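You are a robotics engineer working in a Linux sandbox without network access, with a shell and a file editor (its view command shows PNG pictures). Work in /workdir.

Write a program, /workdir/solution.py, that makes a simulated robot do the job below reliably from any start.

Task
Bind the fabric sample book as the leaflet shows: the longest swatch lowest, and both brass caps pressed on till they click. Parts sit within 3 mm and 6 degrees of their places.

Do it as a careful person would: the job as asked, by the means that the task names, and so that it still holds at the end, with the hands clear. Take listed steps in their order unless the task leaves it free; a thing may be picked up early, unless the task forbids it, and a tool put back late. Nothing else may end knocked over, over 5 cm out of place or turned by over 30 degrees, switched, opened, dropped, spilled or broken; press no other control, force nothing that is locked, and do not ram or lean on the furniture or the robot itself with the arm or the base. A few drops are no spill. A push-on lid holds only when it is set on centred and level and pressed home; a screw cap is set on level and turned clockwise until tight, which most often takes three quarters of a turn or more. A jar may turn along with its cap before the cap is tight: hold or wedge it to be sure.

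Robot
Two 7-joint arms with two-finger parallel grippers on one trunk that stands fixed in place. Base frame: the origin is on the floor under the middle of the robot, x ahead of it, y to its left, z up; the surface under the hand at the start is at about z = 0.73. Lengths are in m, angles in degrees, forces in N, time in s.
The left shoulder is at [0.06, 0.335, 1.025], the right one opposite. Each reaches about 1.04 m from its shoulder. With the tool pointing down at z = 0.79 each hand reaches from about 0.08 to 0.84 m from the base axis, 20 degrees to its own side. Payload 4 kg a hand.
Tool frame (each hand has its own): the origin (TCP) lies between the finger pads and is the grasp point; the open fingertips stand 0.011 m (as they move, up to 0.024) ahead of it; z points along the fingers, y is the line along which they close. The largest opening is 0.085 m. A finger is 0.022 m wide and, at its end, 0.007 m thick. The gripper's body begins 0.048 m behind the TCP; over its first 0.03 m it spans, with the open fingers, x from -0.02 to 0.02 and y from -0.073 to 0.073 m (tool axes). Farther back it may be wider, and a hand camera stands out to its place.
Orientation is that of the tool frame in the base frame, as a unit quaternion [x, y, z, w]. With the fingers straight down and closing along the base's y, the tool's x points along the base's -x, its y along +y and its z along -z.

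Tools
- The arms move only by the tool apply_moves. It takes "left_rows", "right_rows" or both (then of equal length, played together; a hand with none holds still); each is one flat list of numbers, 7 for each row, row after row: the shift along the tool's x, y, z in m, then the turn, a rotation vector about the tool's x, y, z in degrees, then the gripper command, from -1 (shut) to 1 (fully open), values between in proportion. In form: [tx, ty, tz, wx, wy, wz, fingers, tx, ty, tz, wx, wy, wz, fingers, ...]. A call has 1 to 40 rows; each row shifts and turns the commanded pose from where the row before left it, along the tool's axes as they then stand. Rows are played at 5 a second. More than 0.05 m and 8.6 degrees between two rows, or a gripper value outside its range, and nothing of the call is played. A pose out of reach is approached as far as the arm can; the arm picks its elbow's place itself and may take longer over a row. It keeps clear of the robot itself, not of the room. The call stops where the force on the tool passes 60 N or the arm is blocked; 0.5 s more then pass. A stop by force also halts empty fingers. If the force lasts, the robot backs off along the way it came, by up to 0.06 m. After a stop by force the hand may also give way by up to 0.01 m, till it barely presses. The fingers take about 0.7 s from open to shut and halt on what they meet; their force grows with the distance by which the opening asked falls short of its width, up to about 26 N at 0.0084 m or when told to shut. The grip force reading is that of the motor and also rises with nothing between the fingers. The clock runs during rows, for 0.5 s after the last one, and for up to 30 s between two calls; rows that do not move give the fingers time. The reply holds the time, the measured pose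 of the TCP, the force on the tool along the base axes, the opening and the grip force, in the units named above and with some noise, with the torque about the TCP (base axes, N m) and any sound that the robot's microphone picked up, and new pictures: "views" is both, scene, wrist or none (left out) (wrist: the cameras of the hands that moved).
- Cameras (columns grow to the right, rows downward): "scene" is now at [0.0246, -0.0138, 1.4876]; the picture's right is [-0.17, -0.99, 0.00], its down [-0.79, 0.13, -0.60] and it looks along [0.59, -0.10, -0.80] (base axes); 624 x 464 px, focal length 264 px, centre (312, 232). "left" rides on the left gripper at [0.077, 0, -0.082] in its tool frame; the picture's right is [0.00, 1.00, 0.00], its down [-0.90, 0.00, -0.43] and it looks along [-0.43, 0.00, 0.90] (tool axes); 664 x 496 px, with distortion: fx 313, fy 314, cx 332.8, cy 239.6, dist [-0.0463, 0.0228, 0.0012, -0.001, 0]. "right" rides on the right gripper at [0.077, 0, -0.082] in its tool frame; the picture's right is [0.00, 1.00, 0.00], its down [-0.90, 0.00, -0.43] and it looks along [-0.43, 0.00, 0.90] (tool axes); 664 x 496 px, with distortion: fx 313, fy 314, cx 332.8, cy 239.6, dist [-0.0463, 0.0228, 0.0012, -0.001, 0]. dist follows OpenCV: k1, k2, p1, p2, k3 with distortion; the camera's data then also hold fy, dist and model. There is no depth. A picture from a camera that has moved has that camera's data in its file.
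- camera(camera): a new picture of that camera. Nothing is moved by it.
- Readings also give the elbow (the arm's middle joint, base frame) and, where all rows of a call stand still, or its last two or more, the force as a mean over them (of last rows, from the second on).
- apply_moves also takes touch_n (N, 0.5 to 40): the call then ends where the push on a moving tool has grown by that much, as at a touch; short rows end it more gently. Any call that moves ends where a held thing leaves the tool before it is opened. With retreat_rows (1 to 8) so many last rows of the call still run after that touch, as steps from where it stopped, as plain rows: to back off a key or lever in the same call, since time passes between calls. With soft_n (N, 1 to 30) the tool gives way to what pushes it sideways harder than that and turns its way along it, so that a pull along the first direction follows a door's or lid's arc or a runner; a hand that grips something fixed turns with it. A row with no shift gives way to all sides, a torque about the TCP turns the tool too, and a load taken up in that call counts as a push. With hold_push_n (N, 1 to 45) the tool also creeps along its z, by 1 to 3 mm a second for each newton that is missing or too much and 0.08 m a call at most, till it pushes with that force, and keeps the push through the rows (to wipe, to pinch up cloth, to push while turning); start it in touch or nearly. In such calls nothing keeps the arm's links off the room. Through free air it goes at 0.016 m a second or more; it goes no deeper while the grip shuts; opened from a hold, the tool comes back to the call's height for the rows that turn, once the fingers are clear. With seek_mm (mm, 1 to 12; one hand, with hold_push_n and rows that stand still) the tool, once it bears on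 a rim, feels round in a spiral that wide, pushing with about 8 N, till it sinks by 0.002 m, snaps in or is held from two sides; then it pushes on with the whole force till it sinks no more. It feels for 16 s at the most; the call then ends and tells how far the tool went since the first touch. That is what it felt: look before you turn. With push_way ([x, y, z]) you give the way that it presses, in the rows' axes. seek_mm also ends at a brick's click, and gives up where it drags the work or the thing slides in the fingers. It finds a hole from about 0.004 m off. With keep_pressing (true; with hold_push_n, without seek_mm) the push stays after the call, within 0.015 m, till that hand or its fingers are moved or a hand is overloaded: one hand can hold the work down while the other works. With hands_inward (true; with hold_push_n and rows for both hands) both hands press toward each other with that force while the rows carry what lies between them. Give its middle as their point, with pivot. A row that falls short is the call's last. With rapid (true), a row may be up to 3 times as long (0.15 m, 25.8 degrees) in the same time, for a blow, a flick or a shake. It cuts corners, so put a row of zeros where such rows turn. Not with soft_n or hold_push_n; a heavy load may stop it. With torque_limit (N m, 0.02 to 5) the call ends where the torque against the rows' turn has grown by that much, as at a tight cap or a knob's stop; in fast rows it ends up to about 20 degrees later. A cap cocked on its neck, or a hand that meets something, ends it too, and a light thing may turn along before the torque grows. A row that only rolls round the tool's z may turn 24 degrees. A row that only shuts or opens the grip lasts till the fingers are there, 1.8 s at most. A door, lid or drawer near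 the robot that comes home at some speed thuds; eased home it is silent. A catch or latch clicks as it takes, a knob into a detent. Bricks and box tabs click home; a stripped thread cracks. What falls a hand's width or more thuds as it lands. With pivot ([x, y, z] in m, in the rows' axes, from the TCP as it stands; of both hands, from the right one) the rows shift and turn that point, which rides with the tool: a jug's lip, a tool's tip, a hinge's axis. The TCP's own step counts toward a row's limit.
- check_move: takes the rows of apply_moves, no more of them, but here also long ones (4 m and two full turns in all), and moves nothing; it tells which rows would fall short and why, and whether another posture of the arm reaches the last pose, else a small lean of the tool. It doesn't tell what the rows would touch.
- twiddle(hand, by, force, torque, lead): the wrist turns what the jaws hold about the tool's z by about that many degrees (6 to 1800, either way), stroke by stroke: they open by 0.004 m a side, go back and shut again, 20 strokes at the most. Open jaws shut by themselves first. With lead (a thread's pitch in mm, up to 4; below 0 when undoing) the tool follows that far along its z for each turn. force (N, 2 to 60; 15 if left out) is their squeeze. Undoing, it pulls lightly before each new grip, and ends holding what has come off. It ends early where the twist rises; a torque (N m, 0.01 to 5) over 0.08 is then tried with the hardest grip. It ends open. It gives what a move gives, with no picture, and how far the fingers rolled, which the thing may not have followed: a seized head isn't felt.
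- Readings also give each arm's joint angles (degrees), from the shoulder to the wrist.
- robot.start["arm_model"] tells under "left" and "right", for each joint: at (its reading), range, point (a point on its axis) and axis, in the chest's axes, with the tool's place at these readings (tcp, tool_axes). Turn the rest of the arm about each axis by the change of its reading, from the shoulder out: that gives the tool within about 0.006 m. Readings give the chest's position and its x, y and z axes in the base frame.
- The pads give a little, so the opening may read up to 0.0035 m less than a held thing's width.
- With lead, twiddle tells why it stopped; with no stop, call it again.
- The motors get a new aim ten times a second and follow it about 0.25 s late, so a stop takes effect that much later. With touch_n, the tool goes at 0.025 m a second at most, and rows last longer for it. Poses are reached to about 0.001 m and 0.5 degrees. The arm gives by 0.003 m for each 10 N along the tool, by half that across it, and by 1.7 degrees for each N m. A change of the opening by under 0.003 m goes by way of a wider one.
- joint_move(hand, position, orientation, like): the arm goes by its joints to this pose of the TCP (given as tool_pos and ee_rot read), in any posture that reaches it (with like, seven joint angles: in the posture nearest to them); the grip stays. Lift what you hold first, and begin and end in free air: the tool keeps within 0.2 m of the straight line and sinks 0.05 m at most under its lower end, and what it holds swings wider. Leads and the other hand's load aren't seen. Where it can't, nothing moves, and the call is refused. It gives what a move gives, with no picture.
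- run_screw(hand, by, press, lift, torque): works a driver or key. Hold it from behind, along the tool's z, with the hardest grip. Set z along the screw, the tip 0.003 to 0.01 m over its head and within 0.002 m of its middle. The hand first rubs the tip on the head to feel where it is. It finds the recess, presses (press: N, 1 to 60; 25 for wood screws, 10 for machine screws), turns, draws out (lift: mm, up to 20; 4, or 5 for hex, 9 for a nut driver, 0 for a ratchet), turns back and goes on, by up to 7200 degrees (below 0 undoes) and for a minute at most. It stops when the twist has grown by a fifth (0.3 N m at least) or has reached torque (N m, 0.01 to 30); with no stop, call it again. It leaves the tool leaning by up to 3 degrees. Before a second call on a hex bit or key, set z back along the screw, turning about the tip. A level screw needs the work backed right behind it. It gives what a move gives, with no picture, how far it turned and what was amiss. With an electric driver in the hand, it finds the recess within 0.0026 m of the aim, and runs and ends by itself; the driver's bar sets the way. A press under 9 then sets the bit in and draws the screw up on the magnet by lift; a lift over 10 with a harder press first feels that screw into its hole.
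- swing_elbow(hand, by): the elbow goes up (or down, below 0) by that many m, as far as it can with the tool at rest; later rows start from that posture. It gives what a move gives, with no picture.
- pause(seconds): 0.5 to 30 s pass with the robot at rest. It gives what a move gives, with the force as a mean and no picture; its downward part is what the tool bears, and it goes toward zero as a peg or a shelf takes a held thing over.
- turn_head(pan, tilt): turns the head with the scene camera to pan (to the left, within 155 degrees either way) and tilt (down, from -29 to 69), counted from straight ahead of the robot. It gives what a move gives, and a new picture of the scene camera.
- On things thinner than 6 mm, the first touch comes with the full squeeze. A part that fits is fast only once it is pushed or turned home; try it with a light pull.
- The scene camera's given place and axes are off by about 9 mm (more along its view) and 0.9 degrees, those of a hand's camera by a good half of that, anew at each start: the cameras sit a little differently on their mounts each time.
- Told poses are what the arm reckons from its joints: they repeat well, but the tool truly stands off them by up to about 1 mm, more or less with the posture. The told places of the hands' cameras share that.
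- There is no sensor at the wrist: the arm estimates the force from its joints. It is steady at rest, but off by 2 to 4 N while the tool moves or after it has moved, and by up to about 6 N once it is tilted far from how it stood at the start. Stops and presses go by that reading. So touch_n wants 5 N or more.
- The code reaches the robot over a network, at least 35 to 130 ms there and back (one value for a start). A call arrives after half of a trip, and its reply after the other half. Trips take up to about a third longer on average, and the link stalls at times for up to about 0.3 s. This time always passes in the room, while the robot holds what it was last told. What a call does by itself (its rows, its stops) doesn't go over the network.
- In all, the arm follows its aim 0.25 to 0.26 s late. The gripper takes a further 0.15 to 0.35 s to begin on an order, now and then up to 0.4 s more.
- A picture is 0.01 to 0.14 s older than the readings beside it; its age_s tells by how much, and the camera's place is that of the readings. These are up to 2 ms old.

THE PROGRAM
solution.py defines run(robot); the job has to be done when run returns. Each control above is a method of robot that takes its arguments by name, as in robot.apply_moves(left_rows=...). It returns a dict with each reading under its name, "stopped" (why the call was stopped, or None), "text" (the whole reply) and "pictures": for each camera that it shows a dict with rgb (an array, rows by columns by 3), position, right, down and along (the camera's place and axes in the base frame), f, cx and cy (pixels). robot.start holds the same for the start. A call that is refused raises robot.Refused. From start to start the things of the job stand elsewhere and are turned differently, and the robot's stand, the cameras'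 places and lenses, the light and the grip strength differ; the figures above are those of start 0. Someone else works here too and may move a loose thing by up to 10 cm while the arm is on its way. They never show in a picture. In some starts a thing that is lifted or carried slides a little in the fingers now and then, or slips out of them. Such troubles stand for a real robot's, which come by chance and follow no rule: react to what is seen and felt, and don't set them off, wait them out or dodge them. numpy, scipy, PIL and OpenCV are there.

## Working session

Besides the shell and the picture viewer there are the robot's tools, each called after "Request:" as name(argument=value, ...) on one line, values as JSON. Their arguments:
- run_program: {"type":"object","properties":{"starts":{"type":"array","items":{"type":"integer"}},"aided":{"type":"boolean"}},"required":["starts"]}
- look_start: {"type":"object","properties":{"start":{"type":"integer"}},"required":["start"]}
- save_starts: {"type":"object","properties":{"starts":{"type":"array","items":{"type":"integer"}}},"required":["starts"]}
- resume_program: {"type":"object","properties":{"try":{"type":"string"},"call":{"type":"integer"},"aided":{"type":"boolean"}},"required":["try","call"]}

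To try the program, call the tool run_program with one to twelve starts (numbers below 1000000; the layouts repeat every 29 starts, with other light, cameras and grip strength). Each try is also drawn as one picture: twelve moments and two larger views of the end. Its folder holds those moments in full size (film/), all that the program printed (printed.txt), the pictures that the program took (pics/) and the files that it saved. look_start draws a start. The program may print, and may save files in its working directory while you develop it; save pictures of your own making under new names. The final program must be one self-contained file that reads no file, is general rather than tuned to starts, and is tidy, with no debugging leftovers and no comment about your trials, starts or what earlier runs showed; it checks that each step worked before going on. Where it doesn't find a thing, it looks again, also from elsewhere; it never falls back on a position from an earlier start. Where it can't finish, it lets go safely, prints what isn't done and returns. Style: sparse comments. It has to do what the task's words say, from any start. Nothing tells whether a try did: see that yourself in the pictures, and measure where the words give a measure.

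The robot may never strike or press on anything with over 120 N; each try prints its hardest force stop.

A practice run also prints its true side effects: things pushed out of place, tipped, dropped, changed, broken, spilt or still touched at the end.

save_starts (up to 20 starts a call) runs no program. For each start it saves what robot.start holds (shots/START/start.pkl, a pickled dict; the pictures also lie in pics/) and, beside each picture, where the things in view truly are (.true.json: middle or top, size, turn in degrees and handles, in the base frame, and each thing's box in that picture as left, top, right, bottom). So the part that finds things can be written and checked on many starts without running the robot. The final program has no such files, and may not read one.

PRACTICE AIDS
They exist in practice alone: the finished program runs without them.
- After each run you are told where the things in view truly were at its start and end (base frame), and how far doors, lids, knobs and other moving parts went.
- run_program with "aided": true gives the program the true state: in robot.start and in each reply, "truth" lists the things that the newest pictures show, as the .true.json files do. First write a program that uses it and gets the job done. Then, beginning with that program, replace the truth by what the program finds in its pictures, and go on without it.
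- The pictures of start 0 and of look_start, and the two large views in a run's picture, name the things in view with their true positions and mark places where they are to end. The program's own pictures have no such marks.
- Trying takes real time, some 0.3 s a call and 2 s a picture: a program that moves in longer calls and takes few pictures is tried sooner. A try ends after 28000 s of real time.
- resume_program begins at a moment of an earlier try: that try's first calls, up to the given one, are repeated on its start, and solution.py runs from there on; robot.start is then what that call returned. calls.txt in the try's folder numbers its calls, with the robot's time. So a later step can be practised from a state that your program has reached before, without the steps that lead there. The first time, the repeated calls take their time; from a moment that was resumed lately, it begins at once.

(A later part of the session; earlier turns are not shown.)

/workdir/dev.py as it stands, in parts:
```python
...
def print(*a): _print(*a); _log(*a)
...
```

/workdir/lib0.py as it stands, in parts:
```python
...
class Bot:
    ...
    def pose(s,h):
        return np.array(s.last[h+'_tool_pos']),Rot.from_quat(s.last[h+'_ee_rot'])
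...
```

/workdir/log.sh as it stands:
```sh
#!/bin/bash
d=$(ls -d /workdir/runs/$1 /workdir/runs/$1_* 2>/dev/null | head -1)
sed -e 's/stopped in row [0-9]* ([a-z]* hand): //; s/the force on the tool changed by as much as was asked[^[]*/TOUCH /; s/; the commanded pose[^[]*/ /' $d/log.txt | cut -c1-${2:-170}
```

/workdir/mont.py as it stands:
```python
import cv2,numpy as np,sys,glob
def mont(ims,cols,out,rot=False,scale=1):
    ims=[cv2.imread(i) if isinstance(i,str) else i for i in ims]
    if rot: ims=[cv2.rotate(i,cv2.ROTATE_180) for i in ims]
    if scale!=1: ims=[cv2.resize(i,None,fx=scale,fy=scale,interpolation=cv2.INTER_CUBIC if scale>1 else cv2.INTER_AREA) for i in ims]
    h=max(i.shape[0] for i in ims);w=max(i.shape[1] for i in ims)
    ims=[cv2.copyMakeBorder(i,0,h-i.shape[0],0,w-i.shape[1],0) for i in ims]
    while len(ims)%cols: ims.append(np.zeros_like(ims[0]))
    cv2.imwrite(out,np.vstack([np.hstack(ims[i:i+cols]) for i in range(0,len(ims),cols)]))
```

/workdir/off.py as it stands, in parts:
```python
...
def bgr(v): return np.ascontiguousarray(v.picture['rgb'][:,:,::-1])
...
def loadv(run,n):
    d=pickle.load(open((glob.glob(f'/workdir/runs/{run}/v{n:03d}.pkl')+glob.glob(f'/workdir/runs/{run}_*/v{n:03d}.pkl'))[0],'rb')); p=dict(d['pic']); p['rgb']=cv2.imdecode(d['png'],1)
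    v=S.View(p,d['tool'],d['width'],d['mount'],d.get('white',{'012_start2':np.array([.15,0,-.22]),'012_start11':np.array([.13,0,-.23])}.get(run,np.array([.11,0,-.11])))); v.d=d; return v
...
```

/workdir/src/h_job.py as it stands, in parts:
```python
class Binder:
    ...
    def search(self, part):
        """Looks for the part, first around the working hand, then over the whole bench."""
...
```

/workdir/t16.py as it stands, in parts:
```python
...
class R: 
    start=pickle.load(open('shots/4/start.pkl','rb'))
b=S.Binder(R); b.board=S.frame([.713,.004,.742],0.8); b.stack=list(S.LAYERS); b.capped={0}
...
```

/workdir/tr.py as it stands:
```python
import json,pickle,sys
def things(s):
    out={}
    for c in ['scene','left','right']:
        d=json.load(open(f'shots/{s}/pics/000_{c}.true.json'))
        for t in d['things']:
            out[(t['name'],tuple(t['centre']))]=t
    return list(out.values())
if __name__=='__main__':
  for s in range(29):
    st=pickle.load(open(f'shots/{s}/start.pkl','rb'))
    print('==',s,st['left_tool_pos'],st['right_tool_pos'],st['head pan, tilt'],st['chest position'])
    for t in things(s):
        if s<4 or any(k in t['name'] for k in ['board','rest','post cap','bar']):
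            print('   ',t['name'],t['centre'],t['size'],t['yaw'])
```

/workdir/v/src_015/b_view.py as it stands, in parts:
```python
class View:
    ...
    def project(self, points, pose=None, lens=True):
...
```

Request:
run_program(starts=[4,30,60,90], aided=true)

```text
start 4: the program ran to its end; ended at 699 s after 474 calls; force stops 0; side effects: none; picture: runs/016_start4/film.png
truly, at the start (base frame, m): sample book back board middle [0.642, 0.002, 0.76], turned -90.0 degrees; blue twill swatch middle [0.683, -0.075, 0.744], turned -90.0 degrees; yellow tweed swatch middle [0.654, 0.173, 0.744], turned -86.0 degrees; green velvet swatch middle [0.54, -0.15, 0.744], turned -90.0 degrees; pink linen swatch middle [0.503, 0.085, 0.744], turned -86.0 degrees; grey wool swatch middle [0.489, 0.16, 0.744], turned -86.0 degrees; red canvas swatch middle [0.68, -0.151, 0.744], turned -90.0 degrees; teal corduroy swatch middle [0.521, -0.074, 0.744], turned -90.0 degrees; sample book clamp bar middle [0.62, 0.094, 0.746], turned -86.0 degrees; brass post cap middle [0.59, -0.253, 0.736], turned 13.0 degrees; brass post cap middle [0.654, -0.254, 0.736], turned -112.0 degrees; ribbed card rest middle [0.587, 0.13, 0.736], turned -86.0 degrees; ribbed card rest middle [0.621, -0.113, 0.736], turned -90.0 degrees; black screw foot middle [0.665, -0.435, 0.841], turned -90.0 degrees; brass leg ferrule middle [0.665, -0.435, 0.826], turned -90.0 degrees; white leg bead middle [0.665, -0.435, 0.815], turned -90.0 degrees
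truly, at the end (base frame, m): sample book back board middle [0.585, -0.004, 0.76], turned -88.0 degrees; blue twill swatch middle [0.588, -0.003, 0.744], turned -88.0 degrees; yellow tweed swatch middle [0.596, -0.003, 0.749], turned -88.0 degrees; green velvet swatch middle [0.605, -0.003, 0.753], turned -88.0 degrees; pink linen swatch middle [0.613, -0.003, 0.758], turned -88.0 degrees; grey wool swatch middle [0.622, -0.002, 0.762], turned -88.0 degrees; red canvas swatch middle [0.63, -0.002, 0.767], turned -88.0 degrees; teal corduroy swatch middle [0.639, -0.002, 0.771], turned -88.0 degrees; sample book clamp bar middle [0.655, -0.001, 0.777], turned -88.0 degrees; brass post cap middle [0.654, 0.014, 0.789], turned 112.0 degrees; brass post cap middle [0.656, -0.016, 0.789], turned 53.0 degrees; ribbed card rest middle [0.621, -0.113, 0.736], turned -91.0 degrees; ribbed card rest middle [0.587, 0.13, 0.736], turned -86.0 degrees; sample book leaflet middle [0.892, 0.002, 0.863], turned -90.0 degrees; new beech bobbin middle [0.725, -0.305, 0.742], turned -90.0 degrees
Trying again to put the blue swatch on the posts: the board had moved.
Trying again to press a cap on till it clicks: PRACTICE drop of the post cap in row 2 of 5.
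Trying again to press a cap on till it clicks: PRACTICE drop of the post cap in row 4 of 8.
Trying again to press a cap on till it clicks: the right arm did not get where it should.
Trying again to press a cap on till it clicks: PRACTICE drop of the post cap in row 6 of 8.
Trying again to press a cap on till it clicks: PRACTICE drop of the post cap in row 0 of 2.
Trying again to press a cap on till it clicks: the cap is not on its post.
Trying again to press a cap on till it clicks: the cap is not on its post.
The book is bound.
calls 474 pictures 126 cpu 70 clock 698.5

start 30: the program ran to its end; ended at 574 s after 378 calls; force stops 0; side effects: none; picture: runs/016_start30/film.png
truly, at the start (base frame, m): sample book back board middle [0.616, -0.065, 0.76], turned -91.0 degrees; blue twill swatch middle [0.668, -0.168, 0.744], turned -81.0 degrees; yellow tweed swatch middle [0.673, 0.132, 0.744], turned -86.0 degrees; green velvet swatch middle [0.54, -0.265, 0.744], turned -81.0 degrees; pink linen swatch middle [0.522, 0.045, 0.744], turned -86.0 degrees; grey wool swatch middle [0.509, 0.12, 0.744], turned -86.0 degrees; red canvas swatch middle [0.678, -0.243, 0.744], turned -81.0 degrees; teal corduroy swatch middle [0.508, -0.193, 0.744], turned -81.0 degrees; sample book clamp bar middle [0.639, 0.053, 0.746], turned -86.0 degrees; brass post cap middle [0.481, -0.086, 0.736], turned -135.0 degrees; brass post cap middle [0.759, -0.01, 0.736], turned 110.0 degrees; ribbed card rest middle [0.613, -0.215, 0.736], turned -81.0 degrees; ribbed card rest middle [0.606, 0.089, 0.736], turned -86.0 degrees; black screw foot middle [0.665, -0.485, 0.841], turned -90.0 degrees; brass leg ferrule middle [0.665, -0.485, 0.826], turned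 -90.0 degrees; white leg bead middle [0.665, -0.485, 0.815], turned -90.0 degrees
truly, at the end (base frame, m): sample book back board middle [0.624, -0.066, 0.76], turned -91.0 degrees; blue twill swatch middle [0.627, -0.067, 0.744], turned -90.0 degrees; yellow tweed swatch middle [0.636, -0.067, 0.749], turned -90.0 degrees; green velvet swatch middle [0.644, -0.067, 0.753], turned -90.0 degrees; pink linen swatch middle [0.653, -0.067, 0.758], turned -90.0 degrees; grey wool swatch middle [0.661, -0.067, 0.762], turned -90.0 degrees; red canvas swatch middle [0.67, -0.067, 0.767], turned -90.0 degrees; teal corduroy swatch middle [0.678, -0.067, 0.771], turned -90.0 degrees; sample book clamp bar middle [0.694, -0.067, 0.777], turned -90.0 degrees; brass post cap middle [0.694, -0.082, 0.789], turned -157.0 degrees; brass post cap middle [0.694, -0.052, 0.79], turned 107.0 degrees; ribbed card rest middle [0.613, -0.215, 0.736], turned -81.0 degrees; ribbed card rest middle [0.606, 0.089, 0.736], turned -86.0 degrees; sample book leaflet middle [0.892, -0.048, 0.863], turned -90.0 degrees; new beech bobbin middle [0.725, -0.355, 0.742], turned -90.0 degrees
Trying again to put the blue swatch on the posts: the blue swatch slipped out of the fingers.
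Trying again to press a cap on till it clicks: PRACTICE drop of the post cap in row 3 of 4.
Trying again to press a cap on till it clicks: PRACTICE drop of the post cap in row 1 of 3.
Trying again to press a cap on till it clicks: PRACTICE drop of the post cap in row 0 of 3.
Trying again to press a cap on till it clicks: PRACTICE drop of the post cap in row 0 of 2.
Trying again to press a cap on till it clicks: the cap is not on its post.
The book is bound.
calls 378 pictures 98 cpu 56 clock 573.9

start 60: the program ran to its end; ended at 831 s after 516 calls; force stops 0; side effects: none; picture: runs/016_start60/film.png
truly, at the start (base frame, m): sample book back board middle [0.67, -0.061, 0.76], turned -90.0 degrees; blue twill swatch middle [0.664, -0.173, 0.744], turned -79.0 degrees; yellow tweed swatch middle [0.653, 0.114, 0.744], turned -90.0 degrees; green velvet swatch middle [0.538, -0.274, 0.744], turned -79.0 degrees; pink linen swatch middle [0.497, 0.037, 0.744], turned -90.0 degrees; grey wool swatch middle [0.488, 0.113, 0.744], turned -90.0 degrees; red canvas swatch middle [0.675, -0.248, 0.744], turned -79.0 degrees; teal corduroy swatch middle [0.504, -0.203, 0.744], turned -79.0 degrees; sample book clamp bar middle [0.614, 0.038, 0.746], turned -90.0 degrees; brass post cap middle [0.596, 0.167, 0.736], turned 0.0 degrees; brass post cap middle [0.497, -0.058, 0.736], turned 171.0 degrees; ribbed card rest middle [0.584, 0.076, 0.736], turned -90.0 degrees; ribbed card rest middle [0.61, -0.222, 0.736], turned -79.0 degrees
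truly, at the end (base frame, m): sample book back board middle [0.617, -0.045, 0.76], turned -90.0 degrees; blue twill swatch middle [0.621, -0.045, 0.744], turned -91.0 degrees; yellow tweed swatch middle [0.629, -0.045, 0.749], turned -91.0 degrees; green velvet swatch middle [0.638, -0.045, 0.753], turned -91.0 degrees; pink linen swatch middle [0.646, -0.045, 0.758], turned -91.0 degrees; grey wool swatch middle [0.655, -0.046, 0.762], turned -90.0 degrees; red canvas swatch middle [0.663, -0.046, 0.767], turned -90.0 degrees; teal corduroy swatch middle [0.672, -0.046, 0.771], turned -90.0 degrees; sample book clamp bar middle [0.688, -0.046, 0.777], turned -90.0 degrees; brass post cap middle [0.687, -0.061, 0.79], turned 160.0 degrees; brass post cap middle [0.688, -0.031, 0.789], turned 176.0 degrees; ribbed card rest middle [0.584, 0.075, 0.736], turned -90.0 degrees; ribbed card rest middle [0.61, -0.222, 0.736], turned -79.0 degrees; sample book leaflet middle [0.892, -0.048, 0.863], turned -90.0 degrees; new beech bobbin middle [0.725, -0.355, 0.742], turned -90.0 degrees
Trying again to put the red swatch on the posts: the red swatch slipped out of the fingers.
Trying again to press a cap on till it clicks: PRACTICE drop of the post cap in row 3 of 6.
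Trying again to press a cap on till it clicks: PRACTICE drop of the post cap in row 2 of 3.
Trying again to press a cap on till it clicks: PRACTICE drop of the post cap in row 2 of 5.
Trying again to press a cap on till it clicks: the post cap could not be made ready to take.
Trying again to press a cap on till it clicks: PRACTICE drop of the post cap in row 0 of 3.
The book is bound.
calls 516 pictures 131 cpu 66 clock 831.1

start 90: the program ran to its end; ended at 736 s after 499 calls; force stops 0; side effects: none; picture: runs/016_start90/film.png
truly, at the start (base frame, m): sample book back board middle [0.659, 0.052, 0.76], turned -91.0 degrees; blue twill swatch middle [0.685, -0.049, 0.744], turned -87.0 degrees; yellow tweed swatch middle [0.689, 0.222, 0.744], turned -87.0 degrees; green velvet swatch middle [0.547, -0.132, 0.744], turned -87.0 degrees; pink linen swatch middle [0.536, 0.138, 0.744], turned -87.0 degrees; grey wool swatch middle [0.524, 0.214, 0.744], turned -87.0 degrees; red canvas swatch middle [0.687, -0.125, 0.744], turned -87.0 degrees; teal corduroy swatch middle [0.523, -0.058, 0.744], turned -87.0 degrees; sample book clamp bar middle [0.652, 0.144, 0.746], turned -87.0 degrees; brass post cap middle [0.439, 0.003, 0.736], turned -156.0 degrees; brass post cap middle [0.521, 0.039, 0.736], turned -38.0 degrees; ribbed card rest middle [0.625, -0.09, 0.736], turned -87.0 degrees; black screw foot middle [0.665, -0.385, 0.841], turned -90.0 degrees; brass leg ferrule middle [0.665, -0.385, 0.826], turned -90.0 degrees; white leg bead middle [0.665, -0.385, 0.815], turned -90.0 degrees; ribbed card rest middle [0.621, 0.18, 0.736], turned -87.0 degrees
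truly, at the end (base frame, m): sample book back board middle [0.675, 0.051, 0.76], turned -95.0 degrees; blue twill swatch middle [0.678, 0.05, 0.744], turned -94.0 degrees; yellow tweed swatch middle [0.686, 0.05, 0.749], turned -94.0 degrees; green velvet swatch middle [0.695, 0.049, 0.753], turned -95.0 degrees; pink linen swatch middle [0.704, 0.048, 0.758], turned -95.0 degrees; grey wool swatch middle [0.712, 0.048, 0.762], turned -95.0 degrees; red canvas swatch middle [0.72, 0.048, 0.767], turned -95.0 degrees; teal corduroy swatch middle [0.728, 0.047, 0.771], turned -95.0 degrees; sample book clamp bar middle [0.744, 0.045, 0.777], turned -95.0 degrees; brass post cap middle [0.746, 0.06, 0.789], turned -164.0 degrees; brass post cap middle [0.743, 0.03, 0.789], turned -67.0 degrees; black screw foot middle [0.665, -0.385, 0.841], turned -90.0 degrees; white leg bead middle [0.665, -0.385, 0.815], turned -90.0 degrees; ribbed card rest middle [0.625, -0.089, 0.736], turned -87.0 degrees; ribbed card rest middle [0.621, 0.18, 0.736], turned -87.0 degrees; grey leg baluster middle [0.665, -0.385, 0.796], turned -90.0 degrees
Trying again to put the blue swatch on the posts: the blue swatch slipped out of the fingers.
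Trying again to put the blue swatch on the posts: the blue swatch slipped out of the fingers.
Trying again to put the blue swatch on the posts: the blue swatch slipped out of the fingers.
Trying again to put the red swatch on the posts: the red swatch slipped out of the fingers.
Trying again to press a cap on till it clicks: PRACTICE drop of the post cap in row 6 of 8.
Trying again to press a cap on till it clicks: PRACTICE drop of the post cap in row 3 of 5.
Trying again to press a cap on till it clicks: the fingers met something beside the post cap.
Trying again to press a cap on till it clicks: PRACTICE drop of the post cap in row 1 of 6.
Trying again to press a cap on till it clicks: PRACTICE drop of the post cap in row 0 of 4.
Trying again to press a cap on till it clicks: the fingers did not get the post cap.
Trying again to press a cap on till it clicks: the fingers did not get the post cap.
The book is bound.
calls 499 pictures 147 cpu 72 clock 736.1
```

```bash
cd /workdir && cat > capl.sh <<'E'
#!/bin/bash
for r in "$@"; do echo "== $r"; ./log.sh $r 400 | awk '/approach post cap|examine_cap/{f=1} f' | grep -E "examine_cap|turnover|Trying|While|snap|pop|reach|blocked|JOINT|missed|push|^ v.*search" | sed -E 's/Trying again to press a cap on till it clicks/TRY/; s/ +/ /g; s/\(\[([0-9.-]+), ([0-9.-]+), ([0-9.-]+)\], ([0-9.-]+), ([0-9]+)\)/(\1 \2 \3 t\5)/g; s/ at \[.*//; s/ \[[0-9]+\] (left|right) search.*/ search/' | cut -c1-150; done
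E
chmod +x capl.sh; ./capl.sh 016_start4 016_start30 016_start60 016_start90
```

```text
== 016_start4
 v56 [230] right examine_cap t=346.6
 v57 [232] right examine_cap t=350.2
 v58 [234] right examine_cap t=352.8
 v59 [236] right examine_cap t=355.5
 examine_cap mid [ 654.2 -253.7 734.6] tilt 0 mouth -180 truth [(0.59 -0.253 0.736 t0), (0.654 -0.254 0.736 t0)]
TRY: PRACTICE drop of the post cap in row 2 of 5.
 v62 [247] right examine_cap t=370.7
 v63 [249] right examine_cap t=374.4
 v64 [251] right examine_cap t=377.0
 v65 [253] right examine_cap t=379.6
 examine_cap mid [ 591.6 -253.7 733.9] tilt 0 mouth -180 truth [(0.59 -0.253 0.736 t0), (0.654 -0.254 0.736 t0)]
TRY: PRACTICE drop of the post cap in row 4 of 8.
 v68 [265] right examine_cap t=395.1
 v69 [267] right examine_cap t=397.5
 v70 [269] right examine_cap t=400.5
 v71 [271] right examine_cap t=403.0
 v72 [273] right examine_cap t=405.7
 examine_cap mid [616.2 -65. 744.6] tilt 0 mouth -180 truth [(0.615 -0.066 0.748 t0), (0.654 -0.254 0.736 t0)]
 [274] right stop= ['right hand out of reach, approached as far as the arm can: row 3 (row 3: joint 7 at its end (1 is at the shoulder); short by 0.00
 [275] right stop= ['right hand out of reach, approached as far as the arm can: row 1 (row 1: joint 7 at its end (1 is at the shoulder); short by 0.00
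 [276] right stop= ['right hand out of reach, approached as far as the arm can: row 1 (row 1: joint 7 at its end (1 is at the shoulder); short by 0.00
 [277] right stop= ['right hand out of reach, approached as far as the arm can: row 1 (row 1: joint 7 at its end (1 is at the shoulder); short by 0.00
 [278] right stop= ['right hand out of reach, approached as far as the arm can: row 1 (row 1: joint 7 at its end (1 is at the shoulder); short by 0.02
 JOINT_MOVE right
 [301] right stop= ['heard: snap']
 push 5.4
 v78 search
 v79 [311] right examine_cap t=470.6
 [313] right stop= ['right hand out of reach, approached as far as the arm can: row 1 (row 1: joint 1, 6 at its end (1 is at the shoulder); short by 0
 [314] right stop= ['right hand out of reach, approached as far as the arm can: row 1 (row 1: joint 1, 6 at its end (1 is at the shoulder); short by 0
 [315] right stop= ['right hand out of reach, approached as far as the arm can: row 1 (row 1: joint 1, 6 at its end (1 is at the shoulder); short by 0
 JOINT_MOVE right
 [318] right stop= ['right hand out of reach, approached as far as the arm can: row 14 (row 14: joint 1, 6 at its end (1 is at the shoulder); short by
 [319] right stop= ['right hand out of reach, approached as far as the arm can: row 1 (row 1: joint 1, 6 at its end (1 is at the shoulder); short by 0
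 [320] right stop= ['right hand out of reach, approached as far as the arm can: row 1 (row 1: joint 1, 6 at its end (1 is at the shoulder); short by 0
 [321] right stop= ['right hand out of reach, approached as far as the arm can: row 1 (row 1: joint 1, 6 at its end (1 is at the shoulder); short by 0
TRY: the right arm did not get where it should.
 v81 [325] right examine_cap t=496.1
 v82 [327] right examine_cap t=500.1
 [328] right stop= ['right hand out of reach, approached as far as the arm can: row 4 (row 4: joint 4 at its end (1 is at the shoulder); short by 0.00
 [329] right stop= ['right hand out of reach, approached as far as the arm can: row 1 (row 1: joint 4 at its end (1 is at the shoulder); short by 0.00
 [330] right stop= ['right hand out of reach, approached as far as the arm can: row 1 (row 1: joint 4 at its end (1 is at the shoulder); short by 0.00
 [331] right stop= ['right hand out of reach, approached as far as the arm can: row 1 (row 1: joint 4 at its end (1 is at the shoulder); short by 0.00
 JOINT_MOVE right
 v83 [335] right examine_cap t=521.0
 v84 [337] right examine_cap t=523.6
 v85 [339] right examine_cap t=526.2
 examine_cap False truth [(0.646 0.013 0.789 t0)]
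 v86 search
 v87 [343] right examine_cap t=532.2
 [345] right stop= ['right hand out of reach, approached as far as the arm can: row 1 (row 1: joint 1, 6 at its end (1 is at the shoulder); short by 0
 [346] right stop= ['right hand out of reach, approached as far as the arm can: row 1 (row 1: joint 1, 6 at its end (1 is at the shoulder); short by 0
 [347] right stop= ['right hand out of reach, approached as far as the arm can: row 1 (row 1: joint 1, 6 at its end (1 is at the shoulder); short by 0
 v88 [348] right examine_cap t=538.0
 v89 [350] right examine_cap t=540.4
 v90 [352] right examine_cap t=543.1
 examine_cap mid [ 656.4 -252.8 737.6] tilt 0 mouth -180 truth [(0.654 -0.254 0.736 t0)]
TRY: PRACTICE drop of the post cap in row 6 of 8.
 v93 [364] right examine_cap t=558.4
 v94 [366] right examine_cap t=560.7
 v95 [368] right examine_cap t=563.8
 v96 [370] right examine_cap t=566.5
 v97 [372] right examine_cap t=569.2
 examine_cap mid [620.6 -12.4 782.9] tilt 0 mouth -180 truth [(0.646 0.013 0.789 t0), (0.619 -0.016 0.78 t0)]
TRY: PRACTICE drop of the post cap in row 0 of 2.
 v100 [383] right examine_cap t=581.5
 v101 [385] right examine_cap t=584.0
 v102 [387] right examine_cap t=587.9
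 v103 [389] right examine_cap t=591.2
 v104 [391] right examine_cap t=593.9
 examine_cap mid [616. -15.1 785.8] tilt 0 mouth -180 truth [(0.646 0.013 0.789 t0), (0.615 -0.018 0.78 t0)]
TRY: the cap is not on its post.
 push 3.8
TRY: the cap is not on its post.
 v114 [426] right examine_cap t=630.2
 v115 [428] right examine_cap t=632.1
 v116 [430] right examine_cap t=635.2
 v117 [432] right examine_cap t=637.8
 v118 [434] right examine_cap t=640.5
 examine_cap mid [630. 10. 783.] tilt 90 mouth 3 truth [(0.654 0.013 0.789 t0), (0.628 0.006 0.781 t88)]
 turnover right pick [ 3. 49. 0.] open 0.030 release [ 0. -21. 0.] mid [ 593.5 -254.8 736.2] tilt 20 mouth -0
 v119 [446] right examine_cap t=661.9
 [447] right stop= ['right hand out of reach, approached as far as the arm can: row 13 (row 13: joint 1, 6 at its end (1 is at the shoulder); short by
 v120 [448] right examine_cap t=665.1
 v121 [450] right examine_cap t=668.5
 v122 [452] right examine_cap t=671.2
 examine_cap mid [ 597.4 -255. 736.9] tilt 0 mouth -180 truth [(0.595 -0.257 0.736 t0)]
 [466] right stop=TOUCH ['heard: snap']
== 016_start30
 v50 [206] left examine_cap t=317.9
 v51 [208] left examine_cap t=319.8
 v52 [210] left examine_cap t=323.0
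 examine_cap mid [758.8 -8.1 735.5] tilt 0 mouth -180 truth [(0.759 -0.01 0.736 t0)]
TRY: PRACTICE drop of the post cap in row 3 of 4.
 v55 [223] right examine_cap t=344.3
 v56 [225] right examine_cap t=346.2
 v57 [227] right examine_cap t=349.1
 v58 [229] right examine_cap t=351.8
 [230] right stop= ['right hand out of reach, approached as far as the arm can: row 8 (row 8: joint 7 at its end (1 is at the shoulder); short by 0.00
 [231] right stop= ['right hand out of reach, approached as far as the arm can: row 1 (row 1: joint 7 at its end (1 is at the shoulder); short by 0.00
 [232] right stop= ['right hand out of reach, approached as far as the arm can: row 1 (row 1: joint 7 at its end (1 is at the shoulder); short by 0.00
 [233] right stop= ['right hand out of reach, approached as far as the arm can: row 1 (row 1: joint 7 at its end (1 is at the shoulder); short by 0.00
 [234] right stop= ['right hand out of reach, approached as far as the arm can: row 1 (row 1: joint 7 at its end (1 is at the shoulder); short by 0.02
 JOINT_MOVE right
 v59 [237] right examine_cap t=376.2
 examine_cap mid [661.4 -48.1 780.7] tilt 0 mouth -180 truth [(0.481 -0.086 0.736 t0), (0.661 -0.049 0.78 t0)]
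TRY: PRACTICE drop of the post cap in row 1 of 3.
 [255] right stop= ['heard: snap']
 push 1.7
 [263] left stop= ['left hand out of reach, approached as far as the arm can: row 13 (row 13: joint 7 at its end (1 is at the shoulder); short by 0.02
 [264] left stop= ['left hand out of reach, approached as far as the arm can: row 1 (row 1: joint 7 at its end (1 is at the shoulder); short by 0.021 
 [265] left stop= ['left hand out of reach, approached as far as the arm can: row 1 (row 1: joint 7 at its end (1 is at the shoulder); short by 0.02 m
 [266] left stop= ['left hand out of reach, approached as far as the arm can: row 1 (row 1: joint 7 at its end (1 is at the shoulder); short by 0.019 
 JOINT_MOVE left
 v65 [270] left examine_cap t=428.3
 v66 [272] left examine_cap t=432.3
 v67 [274] left examine_cap t=436.8
 v68 [276] left examine_cap t=440.0
 [277] left stop= ['left hand out of reach, approached as far as the arm can: row 8 (row 8: joint 7 at its end (1 is at the shoulder); short by 0.001 
 [278] left stop= ['left hand out of reach, approached as far as the arm can: row 1 (row 1: joint 7 at its end (1 is at the shoulder); short by 0.003 
 [279] left stop= ['left hand out of reach, approached as far as the arm can: row 1 (row 1: joint 7 at its end (1 is at the shoulder); short by 0.003 
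 [280] left stop= ['left hand out of reach, approached as far as the arm can: row 1 (row 1: joint 7 at its end (1 is at the shoulder); short by 0.003 
 [281] left stop= ['left hand out of reach, approached as far as the arm can: row 1 (row 1: joint 7 at its end (1 is at the shoulder); short by 0.02 m
 JOINT_MOVE left
 v69 [284] left examine_cap t=460.9
 examine_cap mid [481.2 -84.7 736. ] tilt 0 mouth -180 truth [(0.481 -0.086 0.736 t0), (0.69 -0.051 0.79 t0)]
TRY: PRACTICE drop of the post cap in row 0 of 3.
 v73 [299] right examine_cap t=481.8
 v74 [301] right examine_cap t=484.2
 v75 [303] right examine_cap t=487.1
 v76 [305] right examine_cap t=489.6
 v77 [307] right examine_cap t=492.3
 examine_cap mid [649.6 -73.9 785.5] tilt 0 mouth -180 truth [(0.649 -0.074 0.78 t180), (0.69 -0.051 0.79 t0)]
TRY: PRACTICE drop of the post cap in row 0 of 2.
 v80 [318] right examine_cap t=504.2
 v81 [320] right examine_cap t=506.1
 v82 [322] right examine_cap t=509.0
 v83 [324] right examine_cap t=511.7
 v84 [326] right examine_cap t=514.4
 examine_cap mid [655.4 -78.5 785.9] tilt 0 mouth -180 truth [(0.655 -0.079 0.78 t180), (0.69 -0.051 0.79 t0)]
TRY: the cap is not on its post.
 v90 [349] right examine_cap t=539.4
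 v91 [351] right examine_cap t=541.3
 v92 [353] right examine_cap t=544.1
 v93 [355] right examine_cap t=547.1
 v94 [357] right examine_cap t=549.8
 examine_cap mid [666.9 -71.7 783.4] tilt 0 mouth -180 truth [(0.666 -0.072 0.78 t0), (0.694 -0.052 0.79 t0)]
 [372] right stop= ['heard: snap']
== 016_start60
 v53 [220] left examine_cap t=331.2
 v54 [222] left examine_cap t=337.3
 v55 [224] left examine_cap t=341.4
 v56 [226] left examine_cap t=345.0
 [227] left stop= ['left hand out of reach, approached as far as the arm can: row 9 (row 9: joint 7 at its end (1 is at the shoulder); short by 0.002 
 [228] left stop= ['left hand out of reach, approached as far as the arm can: row 1 (row 1: joint 7 at its end (1 is at the shoulder); short by 0.003 
 [229] left stop= ['left hand out of reach, approached as far as the arm can: row 1 (row 1: joint 7 at its end (1 is at the shoulder); short by 0.003 
 [230] left stop= ['left hand out of reach, approached as far as the arm can: row 1 (row 1: joint 7 at its end (1 is at the shoulder); short by 0.005 
 [231] left stop= ['left hand out of reach, approached as far as the arm can: row 2 (row 2: joint 6, 7 at its end (1 is at the shoulder); short by 0.0
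 JOINT_MOVE left
 v57 [234] left examine_cap t=371.1
 examine_cap mid [494.8 -57.5 736.4] tilt 0 mouth -180 truth [(0.596 0.167 0.736 t0), (0.497 -0.058 0.736 t0)]
TRY: PRACTICE drop of the post cap in row 3 of 6.
 v60 [249] right examine_cap t=392.7
 v61 [251] right examine_cap t=394.6
 v62 [253] right examine_cap t=397.6
 v63 [255] right examine_cap t=400.3
 [256] right stop= ['right hand out of reach, approached as far as the arm can: row 9 (row 9: joint 7 at its end (1 is at the shoulder); short by 0.00
 [257] right stop= ['right hand out of reach, approached as far as the arm can: row 1 (row 1: joint 7 at its end (1 is at the shoulder); short by 0.00
 [258] right stop= ['right hand out of reach, approached as far as the arm can: row 1 (row 1: joint 7 at its end (1 is at the shoulder); short by 0.00
 [259] right stop= ['right hand out of reach, approached as far as the arm can: row 1 (row 1: joint 7 at its end (1 is at the shoulder); short by 0.00
 [260] right stop= ['right hand out of reach, approached as far as the arm can: row 1 (row 1: joint 7 at its end (1 is at the shoulder); short by 0.02
 JOINT_MOVE right
 v64 [263] right examine_cap t=424.1
 examine_cap mid [617.4 -35.4 771.9] tilt 0 mouth -180 truth [(0.596 0.167 0.736 t0), (0.618 -0.036 0.773 t21)]
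TRY: PRACTICE drop of the post cap in row 2 of 3.
 v67 [275] right examine_cap t=437.9
 v68 [277] right examine_cap t=440.4
 v69 [279] right examine_cap t=443.3
 v70 [281] right examine_cap t=446.0
 examine_cap mid [663.8 -30.8 780.9] tilt 0 mouth -180 truth [(0.664 -0.032 0.78 t0)]
 [294] right stop= ['heard: snap']
 v75 [302] left examine_cap t=473.9
 v76 [304] left examine_cap t=477.8
 v77 [306] left examine_cap t=480.5
 v78 [308] left examine_cap t=483.2
 examine_cap mid [594.8 167.2 736.4] tilt 0 mouth -180 truth [(0.596 0.167 0.736 t0), (0.687 -0.032 0.789 t0)]
TRY: PRACTICE drop of the post cap in row 2 of 5.
 v81 search
 v82 [321] left examine_cap t=500.0
 v83 [323] left examine_cap t=503.4
 v84 [325] left examine_cap t=506.8
 v85 [327] left examine_cap t=509.6
 [328] left stop= ['left hand out of reach, approached as far as the arm can: row 9 (row 9: joint 7 at its end (1 is at the shoulder); short by 0.002 
 [329] left stop= ['left hand out of reach, approached as far as the arm can: row 1 (row 1: joint 7 at its end (1 is at the shoulder); short by 0.002 
 [330] left stop= ['left hand out of reach, approached as far as the arm can: row 1 (row 1: joint 7 at its end (1 is at the shoulder); short by 0.002 
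 [331] left stop= ['left hand out of reach, approached as far as the arm can: row 1 (row 1: joint 7 at its end (1 is at the shoulder); short by 0.002 
 [332] left stop= ['left hand out of reach, approached as far as the arm can: row 1 (row 1: joint 7 at its end (1 is at the shoulder); short by 0.022 
 JOINT_MOVE left
 v86 [335] left examine_cap t=534.2
 examine_cap False truth [(0.596 0.146 0.738 t149), (0.687 -0.032 0.789 t0)]
 v87 [337] left examine_cap t=536.9
 v88 [339] left examine_cap t=540.8
 v89 [341] left examine_cap t=543.3
 v90 [343] left examine_cap t=546.0
 examine_cap mid [594.6 148.3 739.9] tilt 180 mouth 180 truth [(0.596 0.146 0.738 t149), (0.687 -0.032 0.789 t0)]
 turnover left pick [-80. 49. 0.] open 0.030 release [ 0. -21. -0.] mid [595.6 167.9 738.2] tilt 110 mouth -0
 v91 [355] left examine_cap t=572.6
 v92 [357] left examine_cap t=576.2
 v93 [359] left examine_cap t=578.8
 v94 [361] left examine_cap t=581.5
 examine_cap mid [587.8 170. 739.5] tilt 180 mouth -179 truth [(0.589 0.169 0.736 t180), (0.687 -0.032 0.789 t0)]
 turnover left pick [21. 49. 0.] open 0.030 release [ 0. -21. -0.] mid [595.6 167.9 738.2] tilt 110 mouth 0
 v95 [374] left examine_cap t=606.1
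 v96 [376] left examine_cap t=609.6
 v97 [378] left examine_cap t=612.1
 v98 [380] left examine_cap t=614.8
 examine_cap mid [595.3 170.4 737. ] tilt 90 mouth -178 truth [(0.596 0.17 0.737 t90), (0.687 -0.032 0.789 t0)]
 turnover left pick [ 2. -21. 0.] open 0.030 release [30. 49. -0.] mid [595.6 167.9 738.2] tilt 20 mouth -150
 v99 [392] left examine_cap t=636.2
 v100 [394] left examine_cap t=639.7
 v101 [396] left examine_cap t=642.2
 v102 [398] left examine_cap t=644.9
 examine_cap mid [591.1 166.7 739.5] tilt 180 mouth 180 truth [(0.593 0.166 0.736 t180), (0.687 -0.032 0.789 t0)]
 turnover left pick [20. 49. 0.] open 0.030 release [ 0. -21. -0.] mid [595.6 167.9 738.2] tilt 110 mouth -0
 v103 [410] left examine_cap t=668.4
 v104 [412] left examine_cap t=672.1
 v105 [414] left examine_cap t=674.6
 v106 [416] left examine_cap t=677.2
 examine_cap mid [596.7 169.6 737.6] tilt 90 mouth 179 truth [(0.597 0.169 0.737 t88), (0.687 -0.032 0.789 t0)]
 turnover left pick [ -1. -21. 0.] open 0.030 release [30. 49. -0.] mid [595.6 167.9 738.2] tilt 20 mouth -150
 v107 [428] left examine_cap t=699.7
 v108 [430] left examine_cap t=703.3
 v109 [432] left examine_cap t=705.8
 v110 [434] left examine_cap t=708.5
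 examine_cap mid [591.8 166.3 739.7] tilt 180 mouth -179 truth [(0.593 0.166 0.736 t180), (0.687 -0.032 0.789 t0)]
 turnover left pick [21. 49. 0.] open 0.030 release [ 0. -21. -0.] mid [595.6 167.9 738.2] tilt 110 mouth 0
 v111 [446] left examine_cap t=731.8
 v112 [448] left examine_cap t=735.2
 v113 [450] left examine_cap t=737.7
 v114 [452] left examine_cap t=740.4
 examine_cap mid [594.7 170.3 737.4] tilt 90 mouth 2 truth [(0.596 0.17 0.737 t90), (0.687 -0.032 0.789 t0)]
 turnover left pick [ 2. 49. 0.] open 0.030 release [ 0. -21. -0.] mid [595.6 167.9 738.2] tilt 20 mouth -0
TRY: the post cap could not be made ready to take.
 v116 [466] left examine_cap t=764.6
 v117 [468] left examine_cap t=768.1
 v118 [470] left examine_cap t=770.6
 v119 [472] left examine_cap t=773.3
 examine_cap mid [598. 167.3 736.6] tilt 0 mouth -180 truth [(0.6 0.167 0.736 t0), (0.687 -0.032 0.789 t0)]
TRY: PRACTICE drop of the post cap in row 0 of 3.
 v123 [487] right examine_cap t=796.1
 v124 [489] right examine_cap t=798.8
 v125 [491] right examine_cap t=801.6
 v126 [493] right examine_cap t=804.3
 v127 [495] right examine_cap t=807.0
 examine_cap mid [675.7 -59.4 789. ] tilt 0 mouth -180 truth [(0.677 -0.06 0.788 t0), (0.687 -0.032 0.789 t0)]
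 [510] right stop= ['heard: snap']
== 016_start90
 v57 [240] left examine_cap t=367.2
 v58 [242] left examine_cap t=373.5
 v59 [244] left examine_cap t=378.2
 v60 [246] left examine_cap t=381.0
 examine_cap mid [440. 3.4 735.3] tilt 0 mouth -180 truth [(0.439 0.003 0.736 t0), (0.521 0.039 0.736 t0)]
TRY: PRACTICE drop of the post cap in row 6 of 8.
 v63 [258] left examine_cap t=396.7
 v64 [260] left examine_cap t=399.3
 v65 [262] left examine_cap t=402.7
 examine_cap False truth [(0.705 0.068 0.78 t0), (0.521 0.039 0.736 t0)]
 v66 [264] left examine_cap t=407.1
 v67 [266] left examine_cap t=409.2
 [267] left stop= ['left hand out of reach, approached as far as the arm can: row 4 (row 4: joint 4 at its end (1 is at the shoulder); short by 0.009 
 [268] left stop= ['left hand out of reach, approached as far as the arm can: row 1 (row 1: joint 4 at its end (1 is at the shoulder); short by 0.009 
 [269] left stop= ['left hand out of reach, approached as far as the arm can: row 1 (row 1: joint 4 at its end (1 is at the shoulder); short by 0.009 
 [270] left stop= ['left hand out of reach, approached as far as the arm can: row 1 (row 1: joint 4, 6 at its end (1 is at the shoulder); short by 0.0
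 [271] left stop= ['left hand out of reach, approached as far as the arm can: row 1 (row 1: joint 4, 6 at its end (1 is at the shoulder); short by 0.0
 JOINT_MOVE left
 v68 [274] left examine_cap t=429.8
 v69 [276] left examine_cap t=432.5
 v70 [278] left examine_cap t=435.3
 examine_cap mid [522.1 38.9 735.6] tilt 0 mouth -180 truth [(0.521 0.039 0.736 t0)]
TRY: PRACTICE drop of the post cap in row 3 of 5.
 v73 [289] left examine_cap t=449.1
 v74 [291] left examine_cap t=451.1
 v75 [293] left examine_cap t=454.0
 examine_cap mid [705.8 68.3 781.4] tilt 0 mouth -180 truth [(0.705 0.068 0.78 t0), (0.52 0.039 0.736 t0)]
 [307] left stop= ['heard: snap']
 v80 [314] left examine_cap t=478.3
 v81 [316] left examine_cap t=480.3
 examine_cap False truth [(0.732 0.064 0.789 t0)]
 v82 search
 v83 [320] left examine_cap t=485.6
 v84 [322] left examine_cap t=487.5
 v85 [324] left examine_cap t=490.6
 v86 [326] left examine_cap t=493.3
 v87 [328] left examine_cap t=496.1
 examine_cap mid [611.4 72.1 750.9] tilt 90 mouth -0 truth [(0.732 0.064 0.789 t0), (0.52 0.039 0.736 t0)]
 turnover left pick [-0. 42. 0.] open 0.030 release [ 0. -28. 0.] mid [442.1 4.1 739. ] tilt 20 mouth -0
TRY: the fingers met something beside the post cap.
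 v89 [337] left examine_cap t=509.1
 v90 [339] left examine_cap t=511.1
 v91 [341] left examine_cap t=514.3
 v92 [343] left examine_cap t=516.8
 v93 [345] left examine_cap t=519.6
 examine_cap False truth [(0.732 0.064 0.789 t0), (0.52 0.039 0.736 t0)]
 v94 [347] left examine_cap t=522.2
 v95 [349] left examine_cap t=524.5
 v96 [351] left examine_cap t=527.8
 v97 [353] left examine_cap t=530.4
 v98 [355] left examine_cap t=533.2
 examine_cap False truth [(0.732 0.064 0.789 t0), (0.52 0.039 0.736 t0)]
 v99 search
 v100 [359] left examine_cap t=538.4
 v101 [361] left examine_cap t=543.5
 [362] left stop= ['left hand out of reach, approached as far as the arm can: row 3 (row 3: joint 4 at its end (1 is at the shoulder); short by 0.003 
 [363] left stop= ['left hand out of reach, approached as far as the arm can: row 1 (row 1: joint 4 at its end (1 is at the shoulder); short by 0.008 
 [364] left stop= ['left hand out of reach, approached as far as the arm can: row 1 (row 1: joint 4 at its end (1 is at the shoulder); short by 0.009 
 [365] left stop= ['left hand out of reach, approached as far as the arm can: row 1 (row 1: joint 4 at its end (1 is at the shoulder); short by 0.009 
 JOINT_MOVE left
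 v102 [369] left examine_cap t=564.0
 v103 [371] left examine_cap t=566.7
 v104 [373] left examine_cap t=569.4
 examine_cap mid [520.7 39.5 735.7] tilt 0 mouth -180 truth [(0.52 0.039 0.736 t0)]
TRY: PRACTICE drop of the post cap in row 1 of 6.
 v107 [385] left examine_cap t=585.3
 v108 [387] left examine_cap t=587.3
 examine_cap False truth [(0.732 0.064 0.789 t0)]
 v109 search
 v110 [391] left examine_cap t=592.5
 v111 [393] left examine_cap t=595.0
 v112 [395] left examine_cap t=598.2
 v113 [397] left examine_cap t=601.0
 v114 [399] left examine_cap t=603.8
 examine_cap mid [590. 37.1 751.1] tilt 0 mouth -180 truth [(0.589 0.037 0.753 t0)]
TRY: PRACTICE drop of the post cap in row 0 of 4.
 v117 [411] left examine_cap t=618.6
 v118 [413] left examine_cap t=620.5
 v119 [415] left examine_cap t=623.8
 v120 [417] left examine_cap t=626.3
 v121 [419] left examine_cap t=629.0
 examine_cap mid [611.4 72.1 750.4] tilt 90 mouth 1 truth [(0.732 0.064 0.789 t0), (0.589 0.036 0.753 t0)]
 turnover left pick [-89. 42. 0.] open 0.030 release [-90. 35. 0.] mid [524.6 39.1 739. ] tilt 90 mouth 0
TRY: the fingers did not get the post cap.
 v124 [432] left examine_cap t=650.6
 v125 [434] left examine_cap t=652.6
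 examine_cap False truth [(0.745 0.06 0.789 t0)]
 v126 [436] left examine_cap t=654.8
 v127 [438] left examine_cap t=656.7
 v128 [440] left examine_cap t=659.8
 v129 [442] left examine_cap t=662.3
 v130 [444] left examine_cap t=665.1
 examine_cap mid [625.4 73. 750.9] tilt 90 mouth -92 truth [(0.745 0.06 0.789 t0), (0.601 0.037 0.753 t0)]
 turnover left pick [-2. 21. -0.] open 0.030 release [90. -7. -0.] mid [524.6 39.1 739. ] tilt 90 mouth -0
TRY: the fingers did not get the post cap.
 v132 [456] left examine_cap t=681.0
 v133 [458] left examine_cap t=683.1
 examine_cap False truth [(0.745 0.06 0.789 t0)]
 v134 [460] left examine_cap t=685.3
 v135 [462] left examine_cap t=687.2
 v136 [464] left examine_cap t=690.4
 v137 [466] left examine_cap t=693.0
 v138 [468] left examine_cap t=695.8
 examine_cap False truth [(0.745 0.06 0.789 t0), (0.601 0.037 0.753 t0)]
 v139 [470] left examine_cap t=698.5
 v140 [472] left examine_cap t=700.9
 v141 [474] left examine_cap t=704.1
 v142 [476] left examine_cap t=706.9
 v143 [478] left examine_cap t=709.6
 examine_cap mid [601.6 37.5 750.9] tilt 0 mouth -180 truth [(0.601 0.037 0.753 t0)]
 [493] left stop= ['heard: snap']
```

```bash
cd /workdir && cat > exam.py <<'E'
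from off import *
import re,os
def sets(pattern):
    out=[]
    for d in sorted(glob.glob('runs/'+pattern)):
        run=os.path.basename(d); ns=[]
        for l in open(d+'/log.txt'):
            m=re.match(r' v(\d+) \[\d+\] \w+ (\w+)',l)
            if m: ns=ns+[int(m[1])] if m[2]=='examine_cap' else []
            elif l.strip().startswith('examine_cap') and ns: out.append((run,ns)); ns=[]
            elif l.startswith('Trying'): ns=[]
    return out
def aim(vs):
    L=[(v.eye,v.eye+v.pose[:3,2]) for v in vs[:1]]
    return vs[0].eye+vs[0].pose[:3,2]*0.2
def truth(vs):
    a=aim(vs); T=[t for v in vs for t in v.d['truth'] if 'post cap' in t['name'] and np.linalg.norm(np.array(t['centre'][:2])-a[:2])<0.02]
    return min(T,key=lambda t:np.linalg.norm(np.array(t['centre'][:2])-a[:2])) if T else None
def crop(v,c,half=24,scale=4):
    p=v.project(np.array(c)); M=np.array([[scale,0,(half-p[0])*scale],[0,scale,(half-p[1])*scale]],float)
    return cv2.warpAffine(bgr(v),M,(2*half*scale,2*half*scale),flags=cv2.INTER_CUBIC)
E
cat > t17.py <<'E'
from exam import *
ims=[]
for run,ns in (('016_start30',range(73,78)),('016_start30',range(90,95)),('016_start60',range(95,99)),('016_start60',range(111,115)),('016_start4',range(114,119)),('016_start90',range(83,88))):
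    vs=[loadv(run,n) for n in ns]; t=truth(vs); c=t['centre'] if t else [.6114,.072,.751]
    row=[crop(v,c) for v in vs]; row+=[0*row[0]]*(5-len(row))
    cv2.putText(row[0],f"{run[9:]}:{ns[0]} t{t and t.get('tilt')}",(2,14),0,0.5,(0,255,0),1); ims+=row
mont(ims,5,'v/a.png')
m=pickle.load(open('shots/4/start.pkl','rb'))['arm_model']
for s in m: print(s, m[s].keys() if hasattr(m[s],'keys') else type(m[s]))
print(m['right'])
E
python t17.py
```

```text
left dict_keys(['at', 'range', 'point', 'axis', 'slides', 'tcp', 'tool_axes'])
right dict_keys(['at', 'range', 'point', 'axis', 'slides', 'tcp', 'tool_axes'])
{'at': [-15.98, 16.31, -49.34, 88.18, 12.14, 81.2, 145.81], 'range': [[-175.0, 175.0], [-126.0, 126.0], [-175.0, 175.0], [2.0, 145.0], [-175.0, 175.0], [-117.0, 117.0], [-175.0, 175.0]], 'point': [[0.06, -0.33, -0.1284], [0.0585, -0.3352, 0.0], [0.1136, -0.3576, 0.2019], [0.167, -0.3686, 0.4052], [0.3342, -0.2477, 0.3748], [0.4208, -0.1889, 0.3586], [0.4203, -0.1879, 0.1912]], 'axis': [[0.0, 0.0, 1.0], [0.2754, 0.9613, 0.0], [-0.27, 0.0773, -0.9598], [-0.5206, 0.8268, 0.213], [-0.8182, -0.5544, 0.1524], [-0.5602, 0.8283, 0.0053], [0.0026, -0.0047, 1.0]], 'slides': [False, False, False, False, False, False, False], 'tcp': [0.4199, -0.1873, 0.0491], 'tool_axes': [[-1.0, 0.0021, 0.0026], [0.0021, 1.0, 0.0047], [-0.0026, 0.0047, -1.0]]}
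```

View /workdir/v/a.png

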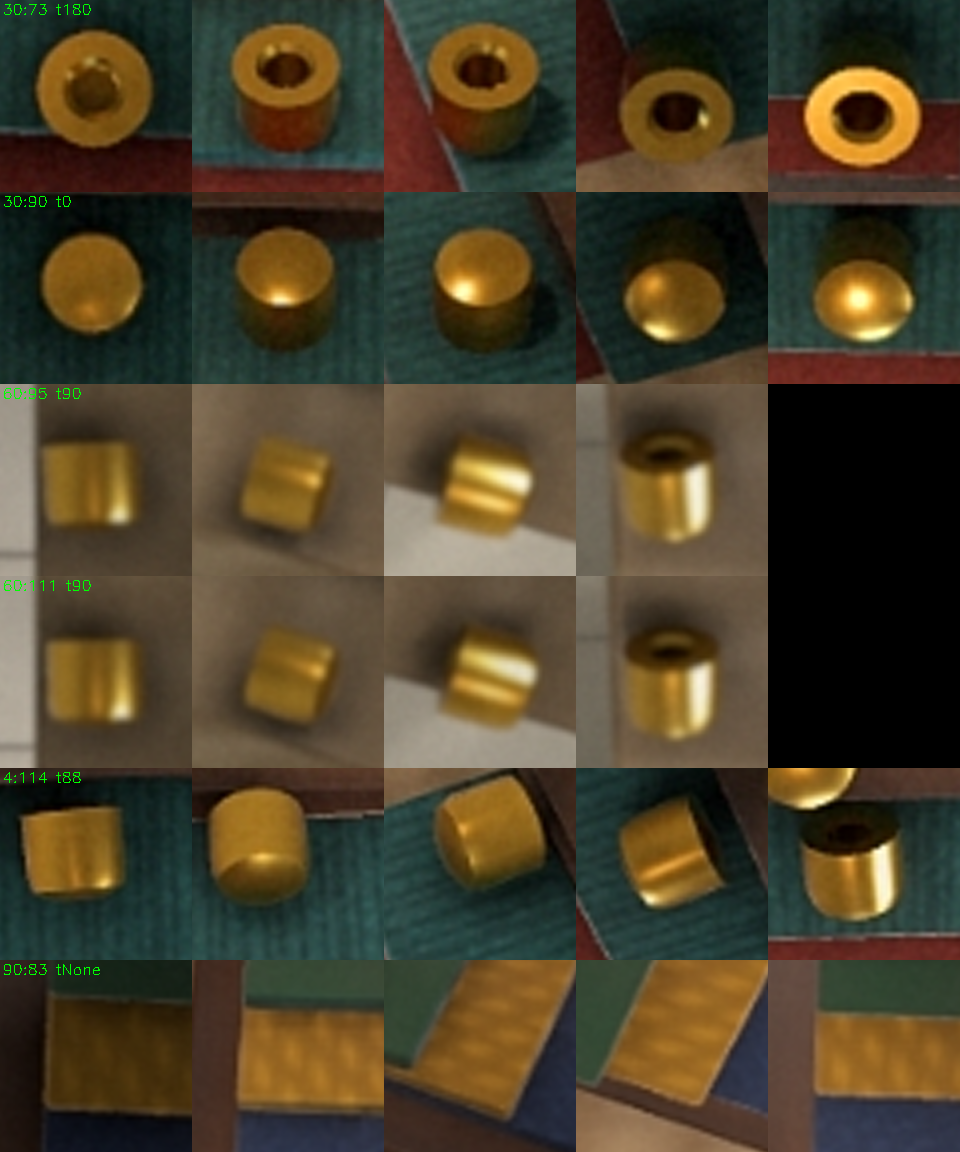

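```bash
cd /workdir && sed -n '224,236p' runs/016_start60/calls.txt | cut -c1-260; ./log.sh 016_start60 420 | grep -E "^  \[(227|231)\]"; ls runs/016_start60/pics | head -3; python - <<'E'
import pickle,glob,json,numpy as np
for s in (4,8):
    st=pickle.load(open(f'/workdir/shots/{s}/start.pkl','rb'))
    for h in('left','right'): print(h,st[h+'_joint angles'],st['arm_model'][h]['axis'][6],st[h+'_tool_pos'])
E
```

```text
224 341.5 s camera
225 345.0 s apply_moves
226 345.1 s camera
227 348.8 s apply_moves
228 349.6 s apply_moves
229 350.3 s apply_moves
230 351.1 s apply_moves
231 352.4 s apply_moves
232 367.7 s joint_move
233 371.1 s apply_moves
234 371.1 s camera
235 375.0 s apply_moves
236 378.0 s apply_moves
  [227] left stop= ['left hand out of reach, approached as far as the arm can: row 9 (row 9: joint 7 at its end (1 is at the shoulder); short by 0.002 m and 6.0 degrees)'] at [0.5102, -0.0585, 0.8349] F=[0.3, 0.8, 0.0] w=0.0851
  [231] left stop= ['left hand out of reach, approached as far as the arm can: row 2 (row 2: joint 6, 7 at its end (1 is at the shoulder); short by 0.034 m and 0.0 degrees'] at [0.5071, -0.0567, 0.8675] F=[-0.9, -0.8, 2.1] w=0.0851
000_left.json
000_left.png
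000_right.json
left [-6.9, 26.7, -37.6, 79.0, 16.2, 79.6, 149.3] [0.0001, 0.0, -1.0] [0.5068, 0.1956, 1.038]
right [-16.0, 16.3, -49.3, 88.2, 12.1, 81.2, 145.8] [0.0026, -0.0047, 1.0] [0.4199, -0.1874, 1.074]
left [20.9, 23.0, -18.5, 74.4, 7.1, 83.8, 141.3] [-0.0003, -0.0007, -1.0] [0.453, 0.0765, 1.0701]
right [-45.2, 34.7, -85.4, 88.3, 34.6, 88.7, 140.0] [-0.001, -0.0003, 1.0] [0.4549, -0.2977, 1.0615]
```

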